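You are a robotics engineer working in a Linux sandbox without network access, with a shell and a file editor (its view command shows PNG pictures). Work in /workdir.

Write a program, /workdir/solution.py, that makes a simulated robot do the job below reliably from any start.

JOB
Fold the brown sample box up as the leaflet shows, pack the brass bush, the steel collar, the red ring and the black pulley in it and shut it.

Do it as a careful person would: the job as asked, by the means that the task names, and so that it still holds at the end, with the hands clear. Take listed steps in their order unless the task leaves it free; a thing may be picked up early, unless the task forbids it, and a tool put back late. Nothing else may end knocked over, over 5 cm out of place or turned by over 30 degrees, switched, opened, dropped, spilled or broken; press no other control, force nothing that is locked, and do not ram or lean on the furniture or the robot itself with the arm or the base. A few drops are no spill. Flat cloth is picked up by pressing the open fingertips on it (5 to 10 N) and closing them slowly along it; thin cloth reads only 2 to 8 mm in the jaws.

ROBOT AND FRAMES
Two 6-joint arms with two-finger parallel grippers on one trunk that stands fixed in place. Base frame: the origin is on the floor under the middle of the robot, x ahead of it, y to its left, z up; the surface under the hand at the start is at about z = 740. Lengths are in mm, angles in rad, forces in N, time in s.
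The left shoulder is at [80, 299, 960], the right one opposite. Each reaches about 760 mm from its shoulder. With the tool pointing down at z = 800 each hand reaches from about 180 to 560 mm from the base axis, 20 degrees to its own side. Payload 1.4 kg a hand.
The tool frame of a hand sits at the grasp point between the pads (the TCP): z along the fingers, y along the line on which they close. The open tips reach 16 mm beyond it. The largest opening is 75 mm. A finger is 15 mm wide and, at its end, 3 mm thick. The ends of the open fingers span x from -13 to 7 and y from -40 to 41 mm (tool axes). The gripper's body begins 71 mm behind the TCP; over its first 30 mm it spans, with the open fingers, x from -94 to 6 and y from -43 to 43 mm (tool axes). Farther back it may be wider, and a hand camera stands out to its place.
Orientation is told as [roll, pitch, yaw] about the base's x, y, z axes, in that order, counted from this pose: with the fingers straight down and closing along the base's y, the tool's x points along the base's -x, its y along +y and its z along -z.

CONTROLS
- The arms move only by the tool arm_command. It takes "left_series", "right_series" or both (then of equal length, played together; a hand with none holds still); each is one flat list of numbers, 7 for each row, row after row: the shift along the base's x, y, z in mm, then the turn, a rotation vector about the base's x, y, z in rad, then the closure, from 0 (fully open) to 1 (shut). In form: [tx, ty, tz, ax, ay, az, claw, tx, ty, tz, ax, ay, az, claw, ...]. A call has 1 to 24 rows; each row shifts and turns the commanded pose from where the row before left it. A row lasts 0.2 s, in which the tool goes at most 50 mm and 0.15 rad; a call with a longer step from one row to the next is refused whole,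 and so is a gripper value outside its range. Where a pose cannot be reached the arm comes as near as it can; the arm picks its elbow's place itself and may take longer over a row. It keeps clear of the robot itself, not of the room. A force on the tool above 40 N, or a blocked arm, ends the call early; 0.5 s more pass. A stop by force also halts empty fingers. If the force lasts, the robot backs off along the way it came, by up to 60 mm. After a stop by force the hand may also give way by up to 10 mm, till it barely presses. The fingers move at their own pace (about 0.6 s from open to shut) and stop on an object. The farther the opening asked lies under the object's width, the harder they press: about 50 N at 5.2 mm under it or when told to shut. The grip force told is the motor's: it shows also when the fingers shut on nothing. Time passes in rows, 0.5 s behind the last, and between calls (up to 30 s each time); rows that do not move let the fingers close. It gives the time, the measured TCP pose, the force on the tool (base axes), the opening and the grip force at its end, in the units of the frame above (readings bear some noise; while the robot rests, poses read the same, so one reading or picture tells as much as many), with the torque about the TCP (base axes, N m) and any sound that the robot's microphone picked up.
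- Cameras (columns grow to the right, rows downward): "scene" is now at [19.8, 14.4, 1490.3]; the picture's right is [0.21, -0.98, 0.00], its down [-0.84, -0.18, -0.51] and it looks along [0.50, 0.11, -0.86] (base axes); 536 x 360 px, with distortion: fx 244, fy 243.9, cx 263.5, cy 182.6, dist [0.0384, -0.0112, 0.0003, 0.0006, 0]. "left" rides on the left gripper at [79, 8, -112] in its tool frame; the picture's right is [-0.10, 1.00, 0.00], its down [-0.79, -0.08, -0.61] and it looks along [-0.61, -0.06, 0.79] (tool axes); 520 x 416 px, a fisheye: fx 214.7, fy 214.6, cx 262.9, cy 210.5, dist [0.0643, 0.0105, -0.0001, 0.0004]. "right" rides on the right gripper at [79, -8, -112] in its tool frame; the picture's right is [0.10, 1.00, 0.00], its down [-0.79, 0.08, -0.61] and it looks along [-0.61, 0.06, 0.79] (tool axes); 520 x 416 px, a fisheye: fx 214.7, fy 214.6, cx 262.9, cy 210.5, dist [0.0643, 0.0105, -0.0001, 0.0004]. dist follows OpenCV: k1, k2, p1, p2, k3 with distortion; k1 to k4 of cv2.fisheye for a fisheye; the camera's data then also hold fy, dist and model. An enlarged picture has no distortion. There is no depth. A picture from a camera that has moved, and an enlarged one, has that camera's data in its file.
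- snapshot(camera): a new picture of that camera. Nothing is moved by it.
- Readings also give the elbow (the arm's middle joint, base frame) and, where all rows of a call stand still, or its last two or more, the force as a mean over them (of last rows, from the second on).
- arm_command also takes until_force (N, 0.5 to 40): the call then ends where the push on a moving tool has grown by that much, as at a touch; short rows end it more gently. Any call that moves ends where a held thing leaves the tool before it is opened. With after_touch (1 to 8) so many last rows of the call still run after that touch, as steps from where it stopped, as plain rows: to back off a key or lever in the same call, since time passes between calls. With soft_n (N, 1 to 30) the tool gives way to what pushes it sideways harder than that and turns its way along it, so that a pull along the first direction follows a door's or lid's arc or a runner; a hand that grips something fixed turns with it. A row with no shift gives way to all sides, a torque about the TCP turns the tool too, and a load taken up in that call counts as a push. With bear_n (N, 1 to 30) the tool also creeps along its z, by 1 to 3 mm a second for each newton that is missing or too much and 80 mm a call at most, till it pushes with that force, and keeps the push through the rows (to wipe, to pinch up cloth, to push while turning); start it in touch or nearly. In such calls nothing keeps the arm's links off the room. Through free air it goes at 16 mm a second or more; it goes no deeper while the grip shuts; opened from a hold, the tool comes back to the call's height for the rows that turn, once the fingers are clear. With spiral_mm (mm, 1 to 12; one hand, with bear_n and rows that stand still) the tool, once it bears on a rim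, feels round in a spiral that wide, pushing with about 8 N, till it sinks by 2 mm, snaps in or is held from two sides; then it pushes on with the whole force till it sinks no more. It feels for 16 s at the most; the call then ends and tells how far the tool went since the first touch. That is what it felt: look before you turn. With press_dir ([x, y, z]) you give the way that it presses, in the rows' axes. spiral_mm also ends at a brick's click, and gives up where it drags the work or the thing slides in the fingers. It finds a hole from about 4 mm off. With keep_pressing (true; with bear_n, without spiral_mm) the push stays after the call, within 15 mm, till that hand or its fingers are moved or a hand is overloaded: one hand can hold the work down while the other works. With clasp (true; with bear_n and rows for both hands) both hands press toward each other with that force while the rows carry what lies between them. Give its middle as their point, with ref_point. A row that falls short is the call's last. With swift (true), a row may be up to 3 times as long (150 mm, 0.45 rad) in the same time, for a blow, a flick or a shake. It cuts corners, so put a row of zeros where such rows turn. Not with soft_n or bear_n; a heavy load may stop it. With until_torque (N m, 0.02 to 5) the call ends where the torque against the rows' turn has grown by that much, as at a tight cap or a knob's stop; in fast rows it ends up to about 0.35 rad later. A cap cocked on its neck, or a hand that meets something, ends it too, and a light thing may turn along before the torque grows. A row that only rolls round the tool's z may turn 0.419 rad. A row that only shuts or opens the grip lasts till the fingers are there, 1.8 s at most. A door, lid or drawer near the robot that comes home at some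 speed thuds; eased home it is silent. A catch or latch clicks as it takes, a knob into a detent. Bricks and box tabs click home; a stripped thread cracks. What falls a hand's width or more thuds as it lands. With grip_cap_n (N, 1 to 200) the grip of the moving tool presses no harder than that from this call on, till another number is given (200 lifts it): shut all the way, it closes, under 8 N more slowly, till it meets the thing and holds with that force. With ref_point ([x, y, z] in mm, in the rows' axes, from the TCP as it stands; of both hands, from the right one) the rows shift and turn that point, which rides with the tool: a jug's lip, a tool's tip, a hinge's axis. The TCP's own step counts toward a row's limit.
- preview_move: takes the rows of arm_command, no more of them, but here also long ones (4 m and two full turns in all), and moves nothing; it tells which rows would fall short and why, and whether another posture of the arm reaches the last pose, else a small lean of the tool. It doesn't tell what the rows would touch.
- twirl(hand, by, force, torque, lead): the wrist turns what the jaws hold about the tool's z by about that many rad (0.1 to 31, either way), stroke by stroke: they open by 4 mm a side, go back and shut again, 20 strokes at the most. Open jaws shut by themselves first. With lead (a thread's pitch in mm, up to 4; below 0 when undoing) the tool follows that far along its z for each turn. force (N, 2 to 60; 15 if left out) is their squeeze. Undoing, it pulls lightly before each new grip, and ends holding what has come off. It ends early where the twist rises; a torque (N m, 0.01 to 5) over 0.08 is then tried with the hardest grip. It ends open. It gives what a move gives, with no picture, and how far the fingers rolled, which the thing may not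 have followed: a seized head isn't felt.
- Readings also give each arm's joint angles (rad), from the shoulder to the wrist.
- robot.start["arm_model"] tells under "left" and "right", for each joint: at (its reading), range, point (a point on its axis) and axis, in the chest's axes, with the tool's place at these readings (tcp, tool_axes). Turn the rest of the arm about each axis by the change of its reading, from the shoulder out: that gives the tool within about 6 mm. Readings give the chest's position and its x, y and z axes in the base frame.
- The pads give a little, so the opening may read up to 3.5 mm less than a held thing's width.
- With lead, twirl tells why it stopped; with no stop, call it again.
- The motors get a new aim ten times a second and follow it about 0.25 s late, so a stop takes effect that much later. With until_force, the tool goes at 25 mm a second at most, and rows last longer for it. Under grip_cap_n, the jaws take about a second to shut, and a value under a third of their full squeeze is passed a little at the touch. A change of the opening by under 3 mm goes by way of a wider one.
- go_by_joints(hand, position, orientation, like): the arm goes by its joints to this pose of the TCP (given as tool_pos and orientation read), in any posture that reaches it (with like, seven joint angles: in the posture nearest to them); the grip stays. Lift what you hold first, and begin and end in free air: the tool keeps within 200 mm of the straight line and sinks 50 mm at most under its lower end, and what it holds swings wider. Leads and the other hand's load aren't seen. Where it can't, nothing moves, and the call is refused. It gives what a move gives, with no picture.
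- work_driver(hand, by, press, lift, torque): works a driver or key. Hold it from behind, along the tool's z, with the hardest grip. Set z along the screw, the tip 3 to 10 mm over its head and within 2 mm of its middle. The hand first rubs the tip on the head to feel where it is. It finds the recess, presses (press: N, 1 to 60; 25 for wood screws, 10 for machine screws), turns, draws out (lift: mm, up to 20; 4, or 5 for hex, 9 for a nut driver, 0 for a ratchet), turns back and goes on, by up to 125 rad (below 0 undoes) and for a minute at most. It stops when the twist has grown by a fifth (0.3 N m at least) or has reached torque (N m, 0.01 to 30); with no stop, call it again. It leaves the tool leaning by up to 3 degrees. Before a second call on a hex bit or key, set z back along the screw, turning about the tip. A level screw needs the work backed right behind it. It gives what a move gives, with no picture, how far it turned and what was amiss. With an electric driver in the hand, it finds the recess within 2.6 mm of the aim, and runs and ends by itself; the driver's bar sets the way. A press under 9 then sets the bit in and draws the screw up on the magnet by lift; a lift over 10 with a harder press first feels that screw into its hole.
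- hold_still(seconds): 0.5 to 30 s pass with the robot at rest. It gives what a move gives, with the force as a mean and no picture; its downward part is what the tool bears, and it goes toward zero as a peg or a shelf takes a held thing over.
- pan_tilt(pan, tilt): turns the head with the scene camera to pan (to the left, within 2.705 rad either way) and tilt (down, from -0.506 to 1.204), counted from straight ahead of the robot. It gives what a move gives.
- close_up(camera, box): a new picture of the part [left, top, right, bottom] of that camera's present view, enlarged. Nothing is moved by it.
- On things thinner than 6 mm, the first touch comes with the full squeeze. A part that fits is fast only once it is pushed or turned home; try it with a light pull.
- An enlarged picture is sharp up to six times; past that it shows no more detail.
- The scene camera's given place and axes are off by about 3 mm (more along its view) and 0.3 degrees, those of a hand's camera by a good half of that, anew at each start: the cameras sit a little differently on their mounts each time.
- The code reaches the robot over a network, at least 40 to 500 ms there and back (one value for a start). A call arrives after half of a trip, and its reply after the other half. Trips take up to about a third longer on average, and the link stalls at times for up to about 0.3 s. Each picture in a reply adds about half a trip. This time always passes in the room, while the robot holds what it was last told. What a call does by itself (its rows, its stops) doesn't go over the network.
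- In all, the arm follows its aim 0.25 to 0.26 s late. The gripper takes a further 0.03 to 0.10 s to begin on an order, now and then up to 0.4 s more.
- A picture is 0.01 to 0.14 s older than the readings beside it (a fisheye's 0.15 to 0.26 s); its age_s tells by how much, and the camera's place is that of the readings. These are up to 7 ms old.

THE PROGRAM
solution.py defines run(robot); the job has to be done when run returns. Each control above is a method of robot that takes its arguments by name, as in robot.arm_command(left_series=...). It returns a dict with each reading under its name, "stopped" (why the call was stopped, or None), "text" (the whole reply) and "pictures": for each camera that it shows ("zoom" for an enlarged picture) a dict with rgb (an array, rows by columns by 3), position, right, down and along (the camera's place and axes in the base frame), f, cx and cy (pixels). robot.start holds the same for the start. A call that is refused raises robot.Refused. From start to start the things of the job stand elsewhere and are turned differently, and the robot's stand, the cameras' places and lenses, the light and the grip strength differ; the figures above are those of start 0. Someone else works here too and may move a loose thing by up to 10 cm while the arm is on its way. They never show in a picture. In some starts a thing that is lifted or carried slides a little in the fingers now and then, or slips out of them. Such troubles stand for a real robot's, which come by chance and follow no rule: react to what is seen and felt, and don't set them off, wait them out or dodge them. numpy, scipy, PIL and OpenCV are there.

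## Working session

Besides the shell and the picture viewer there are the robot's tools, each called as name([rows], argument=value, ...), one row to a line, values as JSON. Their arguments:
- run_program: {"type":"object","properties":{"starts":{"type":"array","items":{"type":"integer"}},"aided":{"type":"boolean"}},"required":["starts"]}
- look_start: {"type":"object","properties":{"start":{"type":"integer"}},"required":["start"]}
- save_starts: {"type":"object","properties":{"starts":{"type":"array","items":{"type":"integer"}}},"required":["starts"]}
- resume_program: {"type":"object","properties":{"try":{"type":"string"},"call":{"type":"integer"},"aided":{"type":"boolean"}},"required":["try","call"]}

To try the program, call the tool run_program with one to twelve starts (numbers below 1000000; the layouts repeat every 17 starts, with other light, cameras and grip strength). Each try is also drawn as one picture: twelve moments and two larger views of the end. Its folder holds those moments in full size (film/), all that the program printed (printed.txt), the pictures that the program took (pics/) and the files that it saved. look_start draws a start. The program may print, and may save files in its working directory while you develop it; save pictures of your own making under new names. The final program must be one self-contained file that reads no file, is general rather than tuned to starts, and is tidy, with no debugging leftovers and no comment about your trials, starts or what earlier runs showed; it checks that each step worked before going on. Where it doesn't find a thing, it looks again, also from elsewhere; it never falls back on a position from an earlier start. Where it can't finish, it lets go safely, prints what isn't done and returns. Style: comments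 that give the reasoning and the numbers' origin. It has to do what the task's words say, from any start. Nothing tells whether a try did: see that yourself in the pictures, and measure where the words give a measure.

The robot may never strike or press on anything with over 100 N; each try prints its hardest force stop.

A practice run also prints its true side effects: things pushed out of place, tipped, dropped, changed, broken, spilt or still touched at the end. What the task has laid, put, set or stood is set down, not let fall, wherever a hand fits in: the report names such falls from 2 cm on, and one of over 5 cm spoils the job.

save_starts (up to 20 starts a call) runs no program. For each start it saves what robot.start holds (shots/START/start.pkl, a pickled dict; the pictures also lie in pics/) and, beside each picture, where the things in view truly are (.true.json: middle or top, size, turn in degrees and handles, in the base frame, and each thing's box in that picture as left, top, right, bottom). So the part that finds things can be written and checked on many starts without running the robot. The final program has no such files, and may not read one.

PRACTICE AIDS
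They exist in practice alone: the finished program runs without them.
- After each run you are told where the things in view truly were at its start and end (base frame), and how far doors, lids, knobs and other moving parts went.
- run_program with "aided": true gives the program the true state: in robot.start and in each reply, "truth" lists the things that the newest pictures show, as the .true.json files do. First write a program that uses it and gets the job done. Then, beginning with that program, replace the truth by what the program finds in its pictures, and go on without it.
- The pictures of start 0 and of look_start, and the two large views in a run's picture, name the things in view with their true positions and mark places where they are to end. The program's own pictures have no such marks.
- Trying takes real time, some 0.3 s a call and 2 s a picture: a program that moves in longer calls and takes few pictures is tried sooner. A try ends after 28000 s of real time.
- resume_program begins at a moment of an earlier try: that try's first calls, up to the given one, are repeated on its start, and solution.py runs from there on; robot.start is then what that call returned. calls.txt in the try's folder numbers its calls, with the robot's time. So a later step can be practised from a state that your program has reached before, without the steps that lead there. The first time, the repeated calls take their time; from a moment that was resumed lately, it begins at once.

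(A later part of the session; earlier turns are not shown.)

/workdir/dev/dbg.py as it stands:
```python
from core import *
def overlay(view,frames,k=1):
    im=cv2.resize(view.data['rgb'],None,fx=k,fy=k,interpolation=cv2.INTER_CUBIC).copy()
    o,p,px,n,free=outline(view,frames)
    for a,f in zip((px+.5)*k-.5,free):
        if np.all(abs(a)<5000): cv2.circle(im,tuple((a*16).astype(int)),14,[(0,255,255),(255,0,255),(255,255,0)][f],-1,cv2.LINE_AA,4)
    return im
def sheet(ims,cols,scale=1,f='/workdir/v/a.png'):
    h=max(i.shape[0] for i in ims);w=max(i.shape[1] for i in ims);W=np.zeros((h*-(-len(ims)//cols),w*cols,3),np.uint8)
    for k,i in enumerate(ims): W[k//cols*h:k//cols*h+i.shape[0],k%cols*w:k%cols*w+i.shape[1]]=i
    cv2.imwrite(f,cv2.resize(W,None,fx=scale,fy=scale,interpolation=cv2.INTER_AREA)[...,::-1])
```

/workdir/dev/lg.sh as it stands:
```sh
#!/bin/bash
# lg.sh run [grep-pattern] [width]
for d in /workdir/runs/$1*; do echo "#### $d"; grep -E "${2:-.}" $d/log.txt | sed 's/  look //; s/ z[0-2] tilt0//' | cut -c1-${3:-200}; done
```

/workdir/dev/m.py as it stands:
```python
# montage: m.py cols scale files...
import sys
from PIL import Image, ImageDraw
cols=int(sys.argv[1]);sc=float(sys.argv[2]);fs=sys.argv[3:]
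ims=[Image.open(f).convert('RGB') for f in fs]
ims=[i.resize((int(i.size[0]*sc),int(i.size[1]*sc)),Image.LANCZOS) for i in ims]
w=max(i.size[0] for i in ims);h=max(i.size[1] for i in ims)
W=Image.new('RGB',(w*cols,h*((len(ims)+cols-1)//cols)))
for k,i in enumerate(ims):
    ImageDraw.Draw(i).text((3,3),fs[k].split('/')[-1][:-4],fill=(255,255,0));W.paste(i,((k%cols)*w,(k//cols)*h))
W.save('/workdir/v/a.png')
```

resume_program(try="044_start11", call=218, aided=true)

```text
start 11: the program ran to its end; ended at 460 s after 10 calls; force stops 0; side effects: sample box front is still touched; sample box inner is still touched; sample box lid is still touched; sample box right side is still touched; picture: runs/046_start11/film.png
truly, at the start (base frame, mm): brown sample box middle [439.0, -64.0, 741.0], turned 21.0 degrees; brass bush middle [475.0, 361.0, 750.0], turned -2.0 degrees; brown sample box inside top [438.0, -62.0, 743.0], turned 21.0 degrees; steel collar middle [533.0, -351.0, 748.0], turned -146.0 degrees; red ring middle [325.0, -337.0, 749.0], turned 52.0 degrees; black pulley middle [552.0, 215.0, 749.0], turned -129.0 degrees; brown sample box left side middle [331.0, -105.0, 741.0], turned to 0.0 degrees (shut 90.0, open 0.0); brown sample box left front ear middle [367.0, -201.0, 741.0], turned to -0.0 degrees (shut 90.0, open 0.0); brown sample box left back ear middle [296.0, -11.0, 741.0], turned to 0.0 degrees (shut 90.0, open 0.0); brown sample box front wall middle [474.0, -158.0, 741.0], turned to -0.0 degrees (shut 90.0, open 0.0); brown sample box wall top middle [484.0, -184.0, 741.0], turned to -0.0 degrees (shut 90.0, open 0.0); brown sample box inner wall middle [493.0, -209.0, 741.0], turned to 0.0 degrees (shut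 90.0, open 0.0); brown sample box back wall middle [404.0, 30.0, 741.0], turned to -0.0 degrees (shut 90.0, open 0.0); brown sample box left lid wing middle [270.0, 86.0, 741.0], turned to 0.0 degrees (shut 90.0, open 0.0); brown sample box lid flap middle [338.0, 205.0, 741.0], turned to 0.0 degrees (shut 90.0, open 0.0); brown sample box right side middle [547.0, -23.0, 741.0], turned to 0.0 degrees (shut 90.0, open 0.0)
truly, at the end (base frame, mm): brown sample box middle [428.0, -112.0, 748.0], turned 4.0 degrees; brass bush middle [475.0, 361.0, 750.0], turned -2.0 degrees; brown sample box inside top [428.0, -110.0, 749.0], turned 4.0 degrees; steel collar middle [533.0, -351.0, 748.0], turned -146.0 degrees; red ring middle [325.0, -337.0, 749.0], turned 52.0 degrees; black pulley middle [552.0, 215.0, 749.0], turned -129.0 degrees; brown sample box front wall middle [435.0, -188.0, 772.0], turned to 90.5 degrees (shut 90.0, open 0.0); brown sample box inner wall middle [435.0, -182.0, 775.0], turned to 119.0 degrees (shut 90.0, open 0.0); brown sample box wall top middle [436.0, -185.0, 797.0], turned to 60.3 degrees (shut 90.0, open 0.0); brown sample box lid flap middle [410.0, 175.0, 747.0], turned to 0.3 degrees (shut 90.0, open 0.0); brown sample box lid middle [416.0, 84.0, 747.0], turned to -0.1 degrees (shut 90.0, open 0.0); brown sample box left front ear middle [372.0, -189.0, 776.0], turned to 90.0 degrees (shut 90.0, open 0.0); brown sample box right front ear middle [497.0, -181.0, 768.0], turned to 90.0 degrees (shut 90.0, open 0.0); brown sample box left lid wing middle [311.0, 80.0, 755.0], turned to 0.4 degrees (shut 90.0, open 0.0); brown sample box left side middle [339.0, -118.0, 778.0], turned to 89.3 degrees (shut 90.0, open 0.0); brown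 sample box right side middle [521.0, -106.0, 766.0], turned to 89.2 degrees (shut 90.0, open 0.0)
truly, parts that move: brown sample box left side turns from 90 (shut) to 0 (open) degrees: 0 at the start, 0 to 89.3 on the way, 89.3 at the end; brown sample box left front ear turns from 90 (shut) to 0 (open) degrees: -0 at the start, -0 to 90 on the way, 90 at the end; brown sample box left back ear turns from 90 (shut) to 0 (open) degrees: 0 at the start, 0 to 0 on the way, 0 at the end; brown sample box front wall turns from 90 (shut) to 0 (open) degrees: -0 at the start, -0 to 90.5 on the way, 90.5 at the end; brown sample box wall top turns from 90 (shut) to 0 (open) degrees: -0 at the start, -0 to 60.7 on the way, 60.3 at the end; brown sample box inner wall turns from 90 (shut) to 0 (open) degrees: 0 at the start, 0 to 119.1 on the way, 119 at the end; brown sample box back wall turns from 90 (shut) to 0 (open) degrees: -0 at the start, -0 to -0 on the way, -0 at the end; brown sample box left lid wing turns from 90 (shut) to 0 (open) degrees: 0 at the start, 0 to 0.4 on the way, 0.4 at the end
```

```bash
cd /workdir; dev/lg.sh 046 . 200 | sed 's/ be[+-]=[^ ]*//g; s/ s+=.*//' | tail -36; python3 dev/m.py 3 0.8 $(ls runs/046*/ov*.png | tail -4)
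```

```text
#### /workdir/runs/046_start11
resumed 0.0 /workdir/runs/045_start11/state.pkl call 220
[ 1.3  7.9 -2.4]
0 True
    221 pitch 0 is -0 [ 1.  8. -2.] front w9.0 g11 F [ 0.5  0.2 14.5] M [-0.4 -0.3  0.2] s-=89.3 fe-=90.0 fr=90.5 to=60.6 in=118.8
8 True
    222 pitch 8 is 7 [ 2.  7. -2.] front w9.0 g10 F [-2.4  0.5 12.3] M [ 0.2 -1.4 -0.1] s-=89.3 fe-=90.0 fr=90.5 to=60.7 in=118.8
14 True
    223 pitch 14 is 13 [ 2.  7. -2.] front w9.0 g11 F [-2.9  0.3 12.3] M [-0.6 -1.2 -0.1] s-=89.3 fe-=90.0 fr=90.5 to=60.7 in=118.8
18 True
    225 pitch 18 is 16 [2. 7. 3.] front w9.0 g11 F [-5.3 -1.  14.5] M [  1.9 -11.3   0.9] s-=89.3 fe-=90.0 fr=90.5 to=60.6 in=118.8
22 True
    226 pitch 22 is 16 [ 2.  7. 19.] front w9.0 g11 F [-7.8 -1.8 16.4] M [  3.8 -15.7   2.4] s-=89.3 fe-=90.0 fr=90.5 to=60.6 in=118.9
26 True
    228 pitch 26 is 18 [ 3.  9. 28.] front w9.0 g11 F [-9.3 -1.8 17. ] M [  4.1 -20.6   5.1] s-=89.3 fe-=90.0 fr=90.5 to=60.5 in=119.0
30 True
    229 pitch 30 is 20 [ 3. 13. 34.] front w9.2 g11 F [-9.4 -3.4 19.8] M [  4.2 -23.8   4.8] s-=89.3 fe-=90.0 fr=90.5 to=60.4 in=119.1
34 False
Traceback (most recent call last):
  File "/workdir/dev/lab.py", line 68, in run
    try: f(g,job)
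  File "solution.py", line 13, in run
    g.push(h,[g.aim(h,p,R,TIP,-16*Z,0,0)],step=8,spin=.05,grip_cap_n=10)
  File "/workdir/dev/rig.py", line 79, in aim
    raise Trouble(f'the {hand} hand does not reach {np.round(point)}')
rig.Trouble: the right hand does not reach [ 387. -184.  749.]
END #230 t459 box 393,-106,357 (true 428,-112,4 z8 tilt4) fr=43(90) to=9(60) in=67(119)
```

View /workdir/v/a.png

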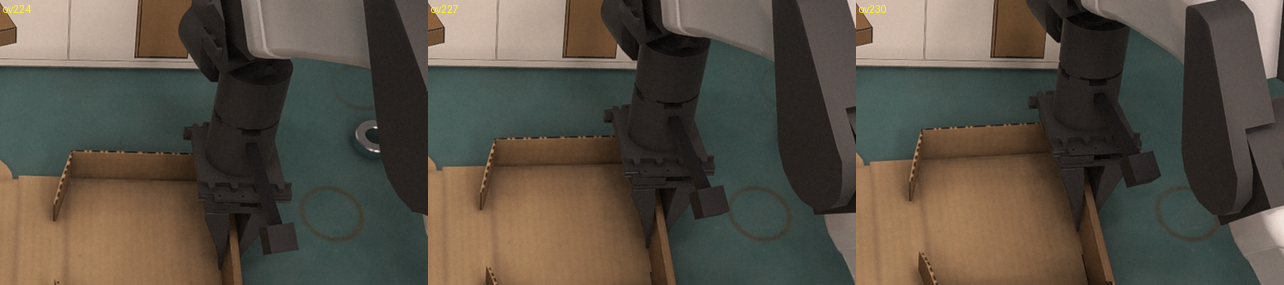

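```bash
cd /workdir; ls; ls dev; wc -l dev/core.py dev/rig.py dev/steps.py dev/lab.py
```

```text
dev
pics
runs
shots
solution.py
start0
v
__pycache__
boxm.py
cal.pkl
cal1.py
cal2.py
cam.py
core.py
dbg.py
exp018.py
exp021.py
exp023.py
geo.py
kin.py
lab.py
last.sh
lg.sh
m.py
mot.py
rig.py
steps.py
t1.py
t10.py
t11.py
t12.py
t13.py
t14.py
t2.py
t3.py
t4.py
t5.py
t6.py
t7.py
t8.py
t9.py
  425 dev/core.py
  174 dev/rig.py
  390 dev/steps.py
   71 dev/lab.py
 1060 total
```

```bash
cd /workdir; cat dev/steps.py
```

```text
from rig import *

# ---------------------------------------------------------------- folding

KEPT, MOST = 0.56, 77.0   # a crease keeps this share of a fold held for some seconds, and at most this angle
CREASE_MOMENT = 250.0     # N mm that a long crease resists with


def polar(r, degrees):
    return r * np.array([np.cos(rad(degrees)), np.sin(rad(degrees))])


class Crease:
    """The upright plane across a crease whose parent lies on the bench, and a gripper that closes within it.

    Points are (outward, up) from the crease. The gripper's tilt is in degrees, body inward positive. The hand
    camera is on the side `camera` along the crease, and the body may be pitched that way to gain reach.
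    """

    def __init__(self, rig, name, camera, along=0, pitch=0):
        panel, (R, t) = PANELS[name], rig.box.frames()['floor']
        self.out, self.axis, self.width = R @ panel.out, R @ panel.axis, panel.width
        x = self.axis * np.sign(self.axis @ camera)
        self.origin = R @ panel.at + t + along * x
        self.upright = turn(np.cross(Z, x), rad(pitch)) @ np.c_[x, np.cross(-Z, x), -Z]
        self.outer = np.sign(self.upright[:, 1] @ self.out)
        self.corner = 6 * min(1, pitch / 5)

    def point(self, outward, up):
        return self.origin + outward * self.out + up * Z

    def tool(self, tilt):
        return turn(self.axis, rad(tilt)) @ self.upright

    def tip(self, outward):
        """The lowest corner of a fingertip that is so far outward of the gripper's middle."""
        return np.array([self.corner, self.outer * outward, 16])


class Folder:
    def __init__(self, rig):
        self.rig, self.box = rig, rig.box

    def find_box(self):
        rig, box = self.rig, self.box
        view = box.view(rig.reply['pictures']['scene'], 'scene')
        box.search(view, (410, 0), 240, rad(np.arange(0, 360, 8)))
        box.fit(view, (6, 4, 3, 2))
        for hand in HANDS:
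            box.fit(box.view(rig.reply['pictures'][hand], hand, rig.joints(hand)))
        lid_right = np.cos(box.pose[2]) < 0
        self.lead, self.rear = HANDS if lid_right else HANDS[::-1]
        self.far, self.near = '-+' if lid_right else '+-'
        grid = np.mgrid[150:420:2, -400:401:20, :1].transpose(1, 2, 3, 0)[:, :, 0] + TABLE * Z
        tint = np.nan_to_num(view.sample(view.tint, view.project(grid)))
        self.edge = grid[np.argmax((tint < -0.17).mean(1) > 0.25), 0, 0]
        self.station = np.array([max(self.edge + 95, 385.), 110 if lid_right else -110, np.pi if lid_right else 0])

    @staticmethod
    def own(hand):
        return Y if hand == 'left' else -Y

    def on_box(self, u, v, z, pose=None):
        pose = self.box.pose if pose is None else pose
        return np.array([*pose[:2], TABLE]) + turn(Z, pose[2]) @ [u, v, z]

    def park(self, *hands):
        self.rig.move({h: self.rig.route(h, 290 * X + 320 * self.own(h) + 900 * Z, DOWN, clear=130) for h in hands})

    def drag(self):
        rig, box = self.rig, self.box
        toward = np.cos(box.pose[2])
        u = np.clip((390 - box.pose[0]) / toward, -55, 55)
        spots = {self.lead: (u, -140), self.rear: (u, 230)}
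        tools = {h: leaning(0, 25, 90 * self.own(h)[1]) for h in HANDS}

        def aims(z, pose=None, force=None):
            return {h: rig.aim(h, self.on_box(*spots[h], z, pose), tools[h], force=force and force(h)) for h in HANDS}

        rig.move({h: rig.route(h, self.on_box(*spots[h], 30), tools[h], opening=0) for h in HANDS})
        for h in HANDS:
            rig.learn_lag(h)
        rig.look(self.lead)
        rig.look(self.rear)
        rig.move({h: [a] for h, a in aims(12).items()}, step=12)
        rig.move({h: [a] for h, a in aims(3, force=lambda h: -6 * Z).items()}, step=4)
        for _ in range(3):
            start = box.pose.copy()
            gap = self.station - start
            gap[2] = (gap[2] + np.pi) % (2 * np.pi) - np.pi
            if np.hypot(*gap[:2]) < 9 and abs(gap[2]) < 0.035:
                break
            before = sum(rig.where(h)[0] for h in HANDS), rig.where('left')[0] - rig.where('right')[0]
            way = [aims(3, start + gap * k, lambda h: 3.3 * unit(self.on_box(*spots[h], 0, self.station)
                                                                 - self.on_box(*spots[h], 0)) - 6 * Z)
                   for k in np.linspace(0, 1, 5)]
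            rig.move({h: [a[h] for a in way] for h in HANDS}, step=15)
            line = rig.where('left')[0] - rig.where('right')[0]
            spin = np.arctan2(np.cross(before[1], line)[2], before[1] @ line)
            middle = sum(rig.where(h)[0] for h in HANDS) / 2
            centre = middle + turn(Z, spin) @ (self.on_box(0, 0, 0) - before[0] / 2)
            box.forget(np.arange(3), [*centre[:2], start[2] + spin], [6, 6, 0.03])
            rig.look(self.lead)
        rig.move({h: [aims(3, force=lambda h: -3 * Z)[h], aims(50)[h]] for h in HANDS}, step=15)
        box.loosen(15, 0.03)

    def across(self, hand, name, poses, along=0):
        """The way of standing over a crease that reaches all (outward, up, tilt) with the least pitch."""
        lengthwise = name[-1] in '+-'
        # At the front the fingers' broad backs have to clear the ears, which takes some pitch.
        for pitch in (0, 10, 20, 30, 38)[2 * (name == 'inner'):]:
            how = dict(camera=self.own(hand) if lengthwise else -X, along=along, pitch=pitch)
            c = Crease(self.rig, name, **how)
            if self.rig.reaches(hand, [(c.point(r, z), c.tool(tilt)) for r, z, tilt in poses]):
                return how
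        raise Trouble(f'the {hand} hand does not reach the {name}')

    def bend(self, name):
        angles = self.box.angles
        return angles[name] + (angles['top'] if name == 'inner' else 0)

    @staticmethod
    def span(name):
        """From the crease to the free edge; the inner wall is taken between its tabs."""
        return 47 if name == 'inner' else PANELS[name].width

    def expect(self, name, angle, spread=10):
        if name == 'inner':
            # Of the two creases beside the narrow top strip, the inner one takes nearly all of a fold.
            self.box.set_angle('top', angle / 8, 3)
            angle *= 7 / 8
        self.box.set_angle(name, angle, spread)
        self.box.loosen(5, 0.03)

    def roll(self, hand, name, along=0, tilts=(16, 48), goal=44):
        """Fold a panel up with one hand: one fingertip holds the parent down, the other pad squeezes the
        panel's edge, and the hand rocks over the first tip. Each stroke starts from what the last one left."""
        rig, rest, width = self.rig, max(0, self.bend(name)), self.span(name)
        flat = rest < 4
        if flat:
            # The pad has only the card's 3 mm to bite on: it takes a hard squeeze, and a short stroke.
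            inside, strokes, tilt, press, squeeze = min(66 - width, 22), 1, tilts[0], 23, 15 - 2 * (name == 'inner')
        else:
            inside, strokes, tilt, press, squeeze = 5 + 6 * (name == 'inner'), 3, tilts[1], 13, 12
        opening = inside + width + 9
        hover = polar(width, rest)[1] + 22
        how = self.across(hand, name, [(15, hover, -3), (15, 0, -3), (-5, 10, tilt)], along)
        c = Crease(rig, name, **how)
        rig.travel(hand, c.point(-inside, hover), c.tool(-3), c.tip(-opening / 2), opening)
        rig.look(hand)
        if abs(self.bend(name) - rest) > 6 or flat and self.bend(name) > 6:
            return
        c = Crease(rig, name, **how)

        def on_tip(a, w, press=0, moment=0, up=1.5, opening=None):
            return rig.aim(hand, c.point(-inside, up), c.tool(a), c.tip(-w / 2), -press * Z, moment * c.axis, opening)

        def squeezed(a):
            """Opening and fold at a tilt, with the edge sticking to the pad."""
            meets = np.arcsin(min(1, (inside * np.sin(rad(a)) + polar(width, rest)[1] + 3) / width))
            return inside * np.cos(rad(a)) + width * np.cos(meets), a + deg(meets)

        rig.settle(hand, c.point(-inside, 10), c.tool(-3), c.tip(-opening / 2))
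        rig.move({hand: [on_tip(-3, opening, 4, -100)]}, step=3)
        for _ in range(strokes):
            span = squeezed(-3)[0]
            rig.move({hand: [on_tip(-3, opening, 8, -100)]}, step=20)
            # A moment brings the outer tip down on the bench too; it is eased till that tip slides to the edge.
            for moment in (-650, -300, 0, 250) if flat else (-100,):
                rig.move({hand: [on_tip(-3, span, min(press, 20), moment)]}, step=20)
                rig.grip(hand, span - 8 if flat else 0, grip_cap_n=10)
                rig.report(hand, name, 'shut')
                if rig.width(hand) < span + 2:
                    break
            if rig.width(hand) < 15:
                rest = max(rest, goal + 5)
                break
            way = [on_tip(-3, span, press, max(moment, -200) * flat, opening=0)] * (1 + 2 * flat)
            way += [on_tip(a, squeezed(a)[0], press, CREASE_MOMENT) for a in np.linspace(0, tilt, 5)[1:]]
            try:
                rig.move({hand: way}, step=15, spin=0.05 if flat else 0.1, grip_cap_n=squeeze)
                rig.wait(1.5 if flat else 2)
            except Trouble:
                break
            rig.report(hand, name, 'held')
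            slipped = rig.width(hand) < 15
            rest = max(rest, KEPT * squeezed(tilt * (0.5 if slipped and flat else 1))[1] - 3)
            rig.move({hand: [on_tip(tilt, rig.width(hand), 8, CREASE_MOMENT / 2),
                             on_tip(0.8 * tilt, opening, 8, opening=opening)]}, step=25)
            if rest > goal:
                break
        rig.grip(hand, opening)
        rig.move({hand: [on_tip(0.3 * tilt, opening, up=12), on_tip(0, opening, up=60)]}, step=25)
        self.expect(name, rest)
        rig.look(hand)

    def take_hold(self, hand, name, how, tilt):
        """Straddle a raised panel and shut on it, which brings it into line with the fingers.
        Returns how far from the crease the fingertips hold it; None if a close look finds it too low."""
        rig, width = self.rig, self.span(name)

        def plan():
            level, out = polar(width, 90 + tilt - self.bend(name))
            r = max(level - 19, 12, (out + 8) * np.tan(rad(-tilt)))
            return level, r, r * out / level - 12, out + 6

        def pose(r, out):
            c = Crease(rig, name, **how)
            return c.point(*(polar(r, 90 + tilt) + polar(out, tilt))), c.tool(tilt), c.tip(0)

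        level, r, inner, outer = plan()
        opening = outer - inner + 4
        rig.travel(hand, *pose(level + 20, outer - opening / 2), opening)
        rig.look(hand)
        level, r, inner, outer = plan()
        if level - r < 9:
            return None
        middle = outer - opening / 2
        rig.settle(hand, *pose(level + 5, middle), tries=1)
        rig.move({hand: [rig.aim(hand, *pose(r, middle))]}, step=8)
        # The edge rises as the panel comes into line and takes the pad along: shut by steps, and rise with it.
        rise = 0.6 * (width - level)
        rig.move({hand: [rig.aim(hand, *pose(r + rise * k ** 2, middle * (1 - k)), opening=opening * (1 - k) + 4 * k)
                         for k in np.linspace(0, 1, 7)[1:]]}, step=8)
        rig.grip(hand, 0)
        rig.report(hand, name, 'pinched')
        if not 1 < rig.width(hand) < 6:
            raise Trouble(f'the {name} is not flat between the fingers')
        return r + rise

    def overfold(self, hand, name, along=0, top=139):
        rig = self.rig
        how = self.across(hand, name, [(25, 60, 0), (-15, 15, top - 90)], along)
        r = self.take_hold(hand, name, how, 0)
        if r is None:
            return
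        c = Crease(rig, name, **how)

        def at(angle, load, r=r):
            return rig.aim(hand, c.point(*polar(r, angle)), c.tool(angle - 90), c.tip(0), -4 * load * Z,
                           CREASE_MOMENT * load * c.axis)

        rig.move({hand: [at(a, 1) for a in np.linspace(90, top, 4)]}, step=15, spin=0.1)
        rig.wait(3)
        rig.report(hand, name, 'over')
        rig.move({hand: [at(110, 0.6), at(90, 0.3)]}, step=20)
        rig.grip(hand, 40)
        rig.move({hand: [at(90, 0, 70)]}, step=20)
        self.expect(name, MOST)
        rig.look(hand)

    def stand_up(self, hand, name, along=0):
        for _ in range(8):
            (self.roll if self.bend(name) < 38 else self.overfold)(hand, name, along)
            if self.bend(name) > 70:
                return
        raise Trouble(f'the {name} does not stay up')

    def raise_front(self):
        rig, hand = self.rig, self.lead
        how = self.across(hand, 'inner', [(45, 25, -35), (-75, 75, 48)])
        for _ in range(8):
            if self.bend('inner') < 17:
                self.roll(hand, 'inner', 0, (36, 40), 24)
            elif r := self.take_hold(hand, 'inner', how, -35):
                break
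        else:
            raise Trouble('the inner wall does not come up')
        c = Crease(rig, 'front', **how)

        def at(front, bend, lift=0, moment=0, r=r):
            place = polar(48.5, front) + polar(6, front + bend / 8) + polar(r, front + bend)
            force = c.point(*(polar(lift, front + 90) - polar(4, front) * (front > 0) - [0, 4 * (front == 0)])) - c.origin
            return c.point(*place), c.tool(front + bend - 90), c.tip(0), force, moment * c.axis

        rig.move({hand: [rig.aim(hand, *at(0, b, 0, CREASE_MOMENT)) for b in np.linspace(55, 139, 6)]},
                 step=15, spin=0.1)
        rig.wait(3)
        rig.report(hand, 'front', 'over')
        way = [at(0, 110, 0, 100), at(0, 80)] + [at(f, 80 - 0.3 * f, 6.5, -130) for f in np.linspace(10, 76, 5)]
        rig.move({hand: [rig.aim(hand, *pose) for pose in way]}, step=15)
        rig.report(hand, 'front', 'up')
        rig.wait(2)
        rig.move({hand: [rig.aim(hand, *at(60, 65, 2)), rig.aim(hand, *at(44, 74))]}, step=20)
        rig.grip(hand, 45)
        rig.move({hand: [rig.aim(hand, *at(44, 74, r=75)[:3])]}, step=20)
        self.expect('front', 42)
        self.expect('inner', 75)
        rig.look(hand)

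    def roll_in(self):
        rig, hand = self.rig, self.lead
        how = self.across(hand, 'front', [(45, 55, -42), (-5, 15, 0)], 0)
        c = Crease(rig, 'front', **how)

        def behind(front, inward=0, off=0, w=72):
            place = polar(36, front) + polar(1.5 + off, front - 90)
            return c.point(*place), c.tool(-42), c.tip(w / 2), -inward * c.out, 0, w

        def stage(dip, down=0, inward=0, slack=2):
            """The inner wall so many degrees below level, with the inner tip 32 mm down it."""
            lean = np.interp(dip, (20, 80), (6, 0))
            tip = np.array([lean - dip / 15, 55 - dip / 20]) + polar(32, 180 + dip) + polar(1.5, 90 + dip)
            line = np.array([0.75 * lean + 1.5 + slack, min(36, tip[1])]) - tip
            w, tilt = np.hypot(*line), deg(np.arctan2(line[1], line[0]))
            return c.point(*tip), c.tool(tilt), c.tip(-w / 2), -down * Z - inward * c.out, 0, w

        def go(pose, cap=200, opening=None):
            rig.push(hand, [rig.aim(hand, *pose[:5], pose[5] if opening is None else opening)], step=6, spin=0.08, grip_cap_n=cap)
            miss = (rig.where(hand, pose[2])[0] - pose[0]) @ np.c_[c.out, Z]
            rig.report(hand, 'front', '%.0f %s %s' % (pose[5], miss.round(), pose[3].round()))
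            return miss

        rig.travel(hand, *behind(62, off=32)[:3], 72, clear=130)
        rig.look(hand)
        c = Crease(rig, 'front', **how)
        rig.settle(hand, *behind(62, off=22)[:3])
        for pose in (behind(64, 1.5), behind(76, 3), behind(76, 2, w=50), stage(-12, 1, 0, 4)):
            go(pose)
        dip, down, inward = -10, 4, -2
        for _ in range(18):
            pose = stage(dip + 12, down, inward)
            miss = go(pose)
            height = pose[0][2] - c.origin[2] + miss[1]
            before, dip = dip, deg(np.arcsin(np.clip((56.5 - height) / 34, -1, 1)))
            down = np.clip(down + np.clip((9 - dip + before) / 2, -3, 3), 2, 24)
            inward = np.clip(inward + np.clip(miss[0] / 3, -1.5, 1.5), -5, 4)
            if dip > 58:
                break
        for pose in (stage(72, 6, 0, 0), stage(82, 8, 0, 0)):
            go(pose)
        for cap, down in ((10, 10), (10, 18), (15, 26), (15, 30), (20, 33)):
            go(stage(90, down, 0, 0), cap, 0)
            rig.wait(2)
            rig.report(hand, 'front', 'shut')
        rig.snap('scene', [210, 130, 330, 220] if hand == 'left' else [260, 150, 380, 240])
        go(stage(90, 5, 0, 0), 20, 0)
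        for w in (14, 22):
            go(stage(90, 2, 0, 0)[:2] + (c.tip(-4.5),) + stage(90, 2, 0, 0)[3:], 20, w)

    def hold_down(self, hand, v, force=16):
        rig = self.rig
        R = leaning(0, 25, 90 * self.own(hand)[1])
        rig.travel(hand, self.on_box(0, v, 30), R, opening=0)
        rig.look(hand)
        spot = self.on_box(0, v, 3)
        rig.move({hand: [rig.aim(hand, spot + 9 * Z, R)]}, step=12)
        rig.move({hand: [rig.aim(hand, spot, R, force=-4 * Z)]}, step=4)
        rig.move({hand: [rig.aim(hand, spot, R, force=-force * Z)]}, step=12)

    def let_go(self, hand):
        point, R = self.rig.where(hand)
        self.rig.move({hand: [self.rig.aim(hand, point, R, force=-3 * Z), self.rig.aim(hand, point + 40 * Z, R)]},
                      step=20)

    def fold_ear(self, hand, name, top=138):
        """Pinch an ear from above and turn it about its crease. A push would only lean the side wall over."""
        rig, ear, side = self.rig, PANELS[name], PANELS[name].parent
        sign = np.sign(ear.at[0])

        def grasp(angle, lean=90, up=0):
            """Fingertips 18 mm down the ear and 35 mm from its crease; the camera swings by the robot's side."""
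            R, t = self.box.frames(**{name: angle, side: lean})[name]
            x = unit(R @ ear.out * [1, 1, 0]) * (1 if name[-1] == self.far else -1)
            point = R @ [sign * 119.5, ear.at[1] + 35 * ear.out[1], 0] + t + up * Z
            return point, turn(Z, rad(10 * twist * (angle < 10))) @ np.c_[x, np.cross(-Z, x), -Z]

        twist = np.sign((self.box.frames()[name][0] @ ear.axis)[2])
        start, lean = self.box.angles[name], self.box.angles[side]
        rig.travel(hand, *grasp(start, lean, 45), opening=40, clear=80)
        rig.look(hand)
        start, lean = self.box.angles[name], self.box.angles[side]
        rig.settle(hand, *grasp(start, lean, 26), tries=1)
        rig.move({hand: [rig.aim(hand, *grasp(start, lean))]}, step=10)
        rig.move({hand: [rig.aim(hand, *grasp(max(start, 10)), opening=0)]}, step=4)
        rig.grip(hand, 0)
        rig.report(hand, name, 'pinched')
        if rig.width(hand) < 1:
            raise Trouble(f'the {name} is not between the fingers')
        rig.move({hand: [rig.aim(hand, *grasp(a)) for a in np.linspace(max(start, 10), top, 10)]}, step=12)
        rig.report(hand, name, 'turned')
        rig.wait(2.5)
        rig.report(hand, name, 'held')
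        rig.move({hand: [rig.aim(hand, *grasp(a)) for a in np.linspace(top, 80, 4)]}, step=15)
        rig.grip(hand, 30)
        rig.move({hand: [rig.aim(hand, *grasp(80, 85, 50))]}, step=15)
        self.box.set_angle(name, MOST, 6)
        self.box.set_angle(side, lean, 4)
        self.box.loosen(4, 0.03)
        rig.look(hand)
```

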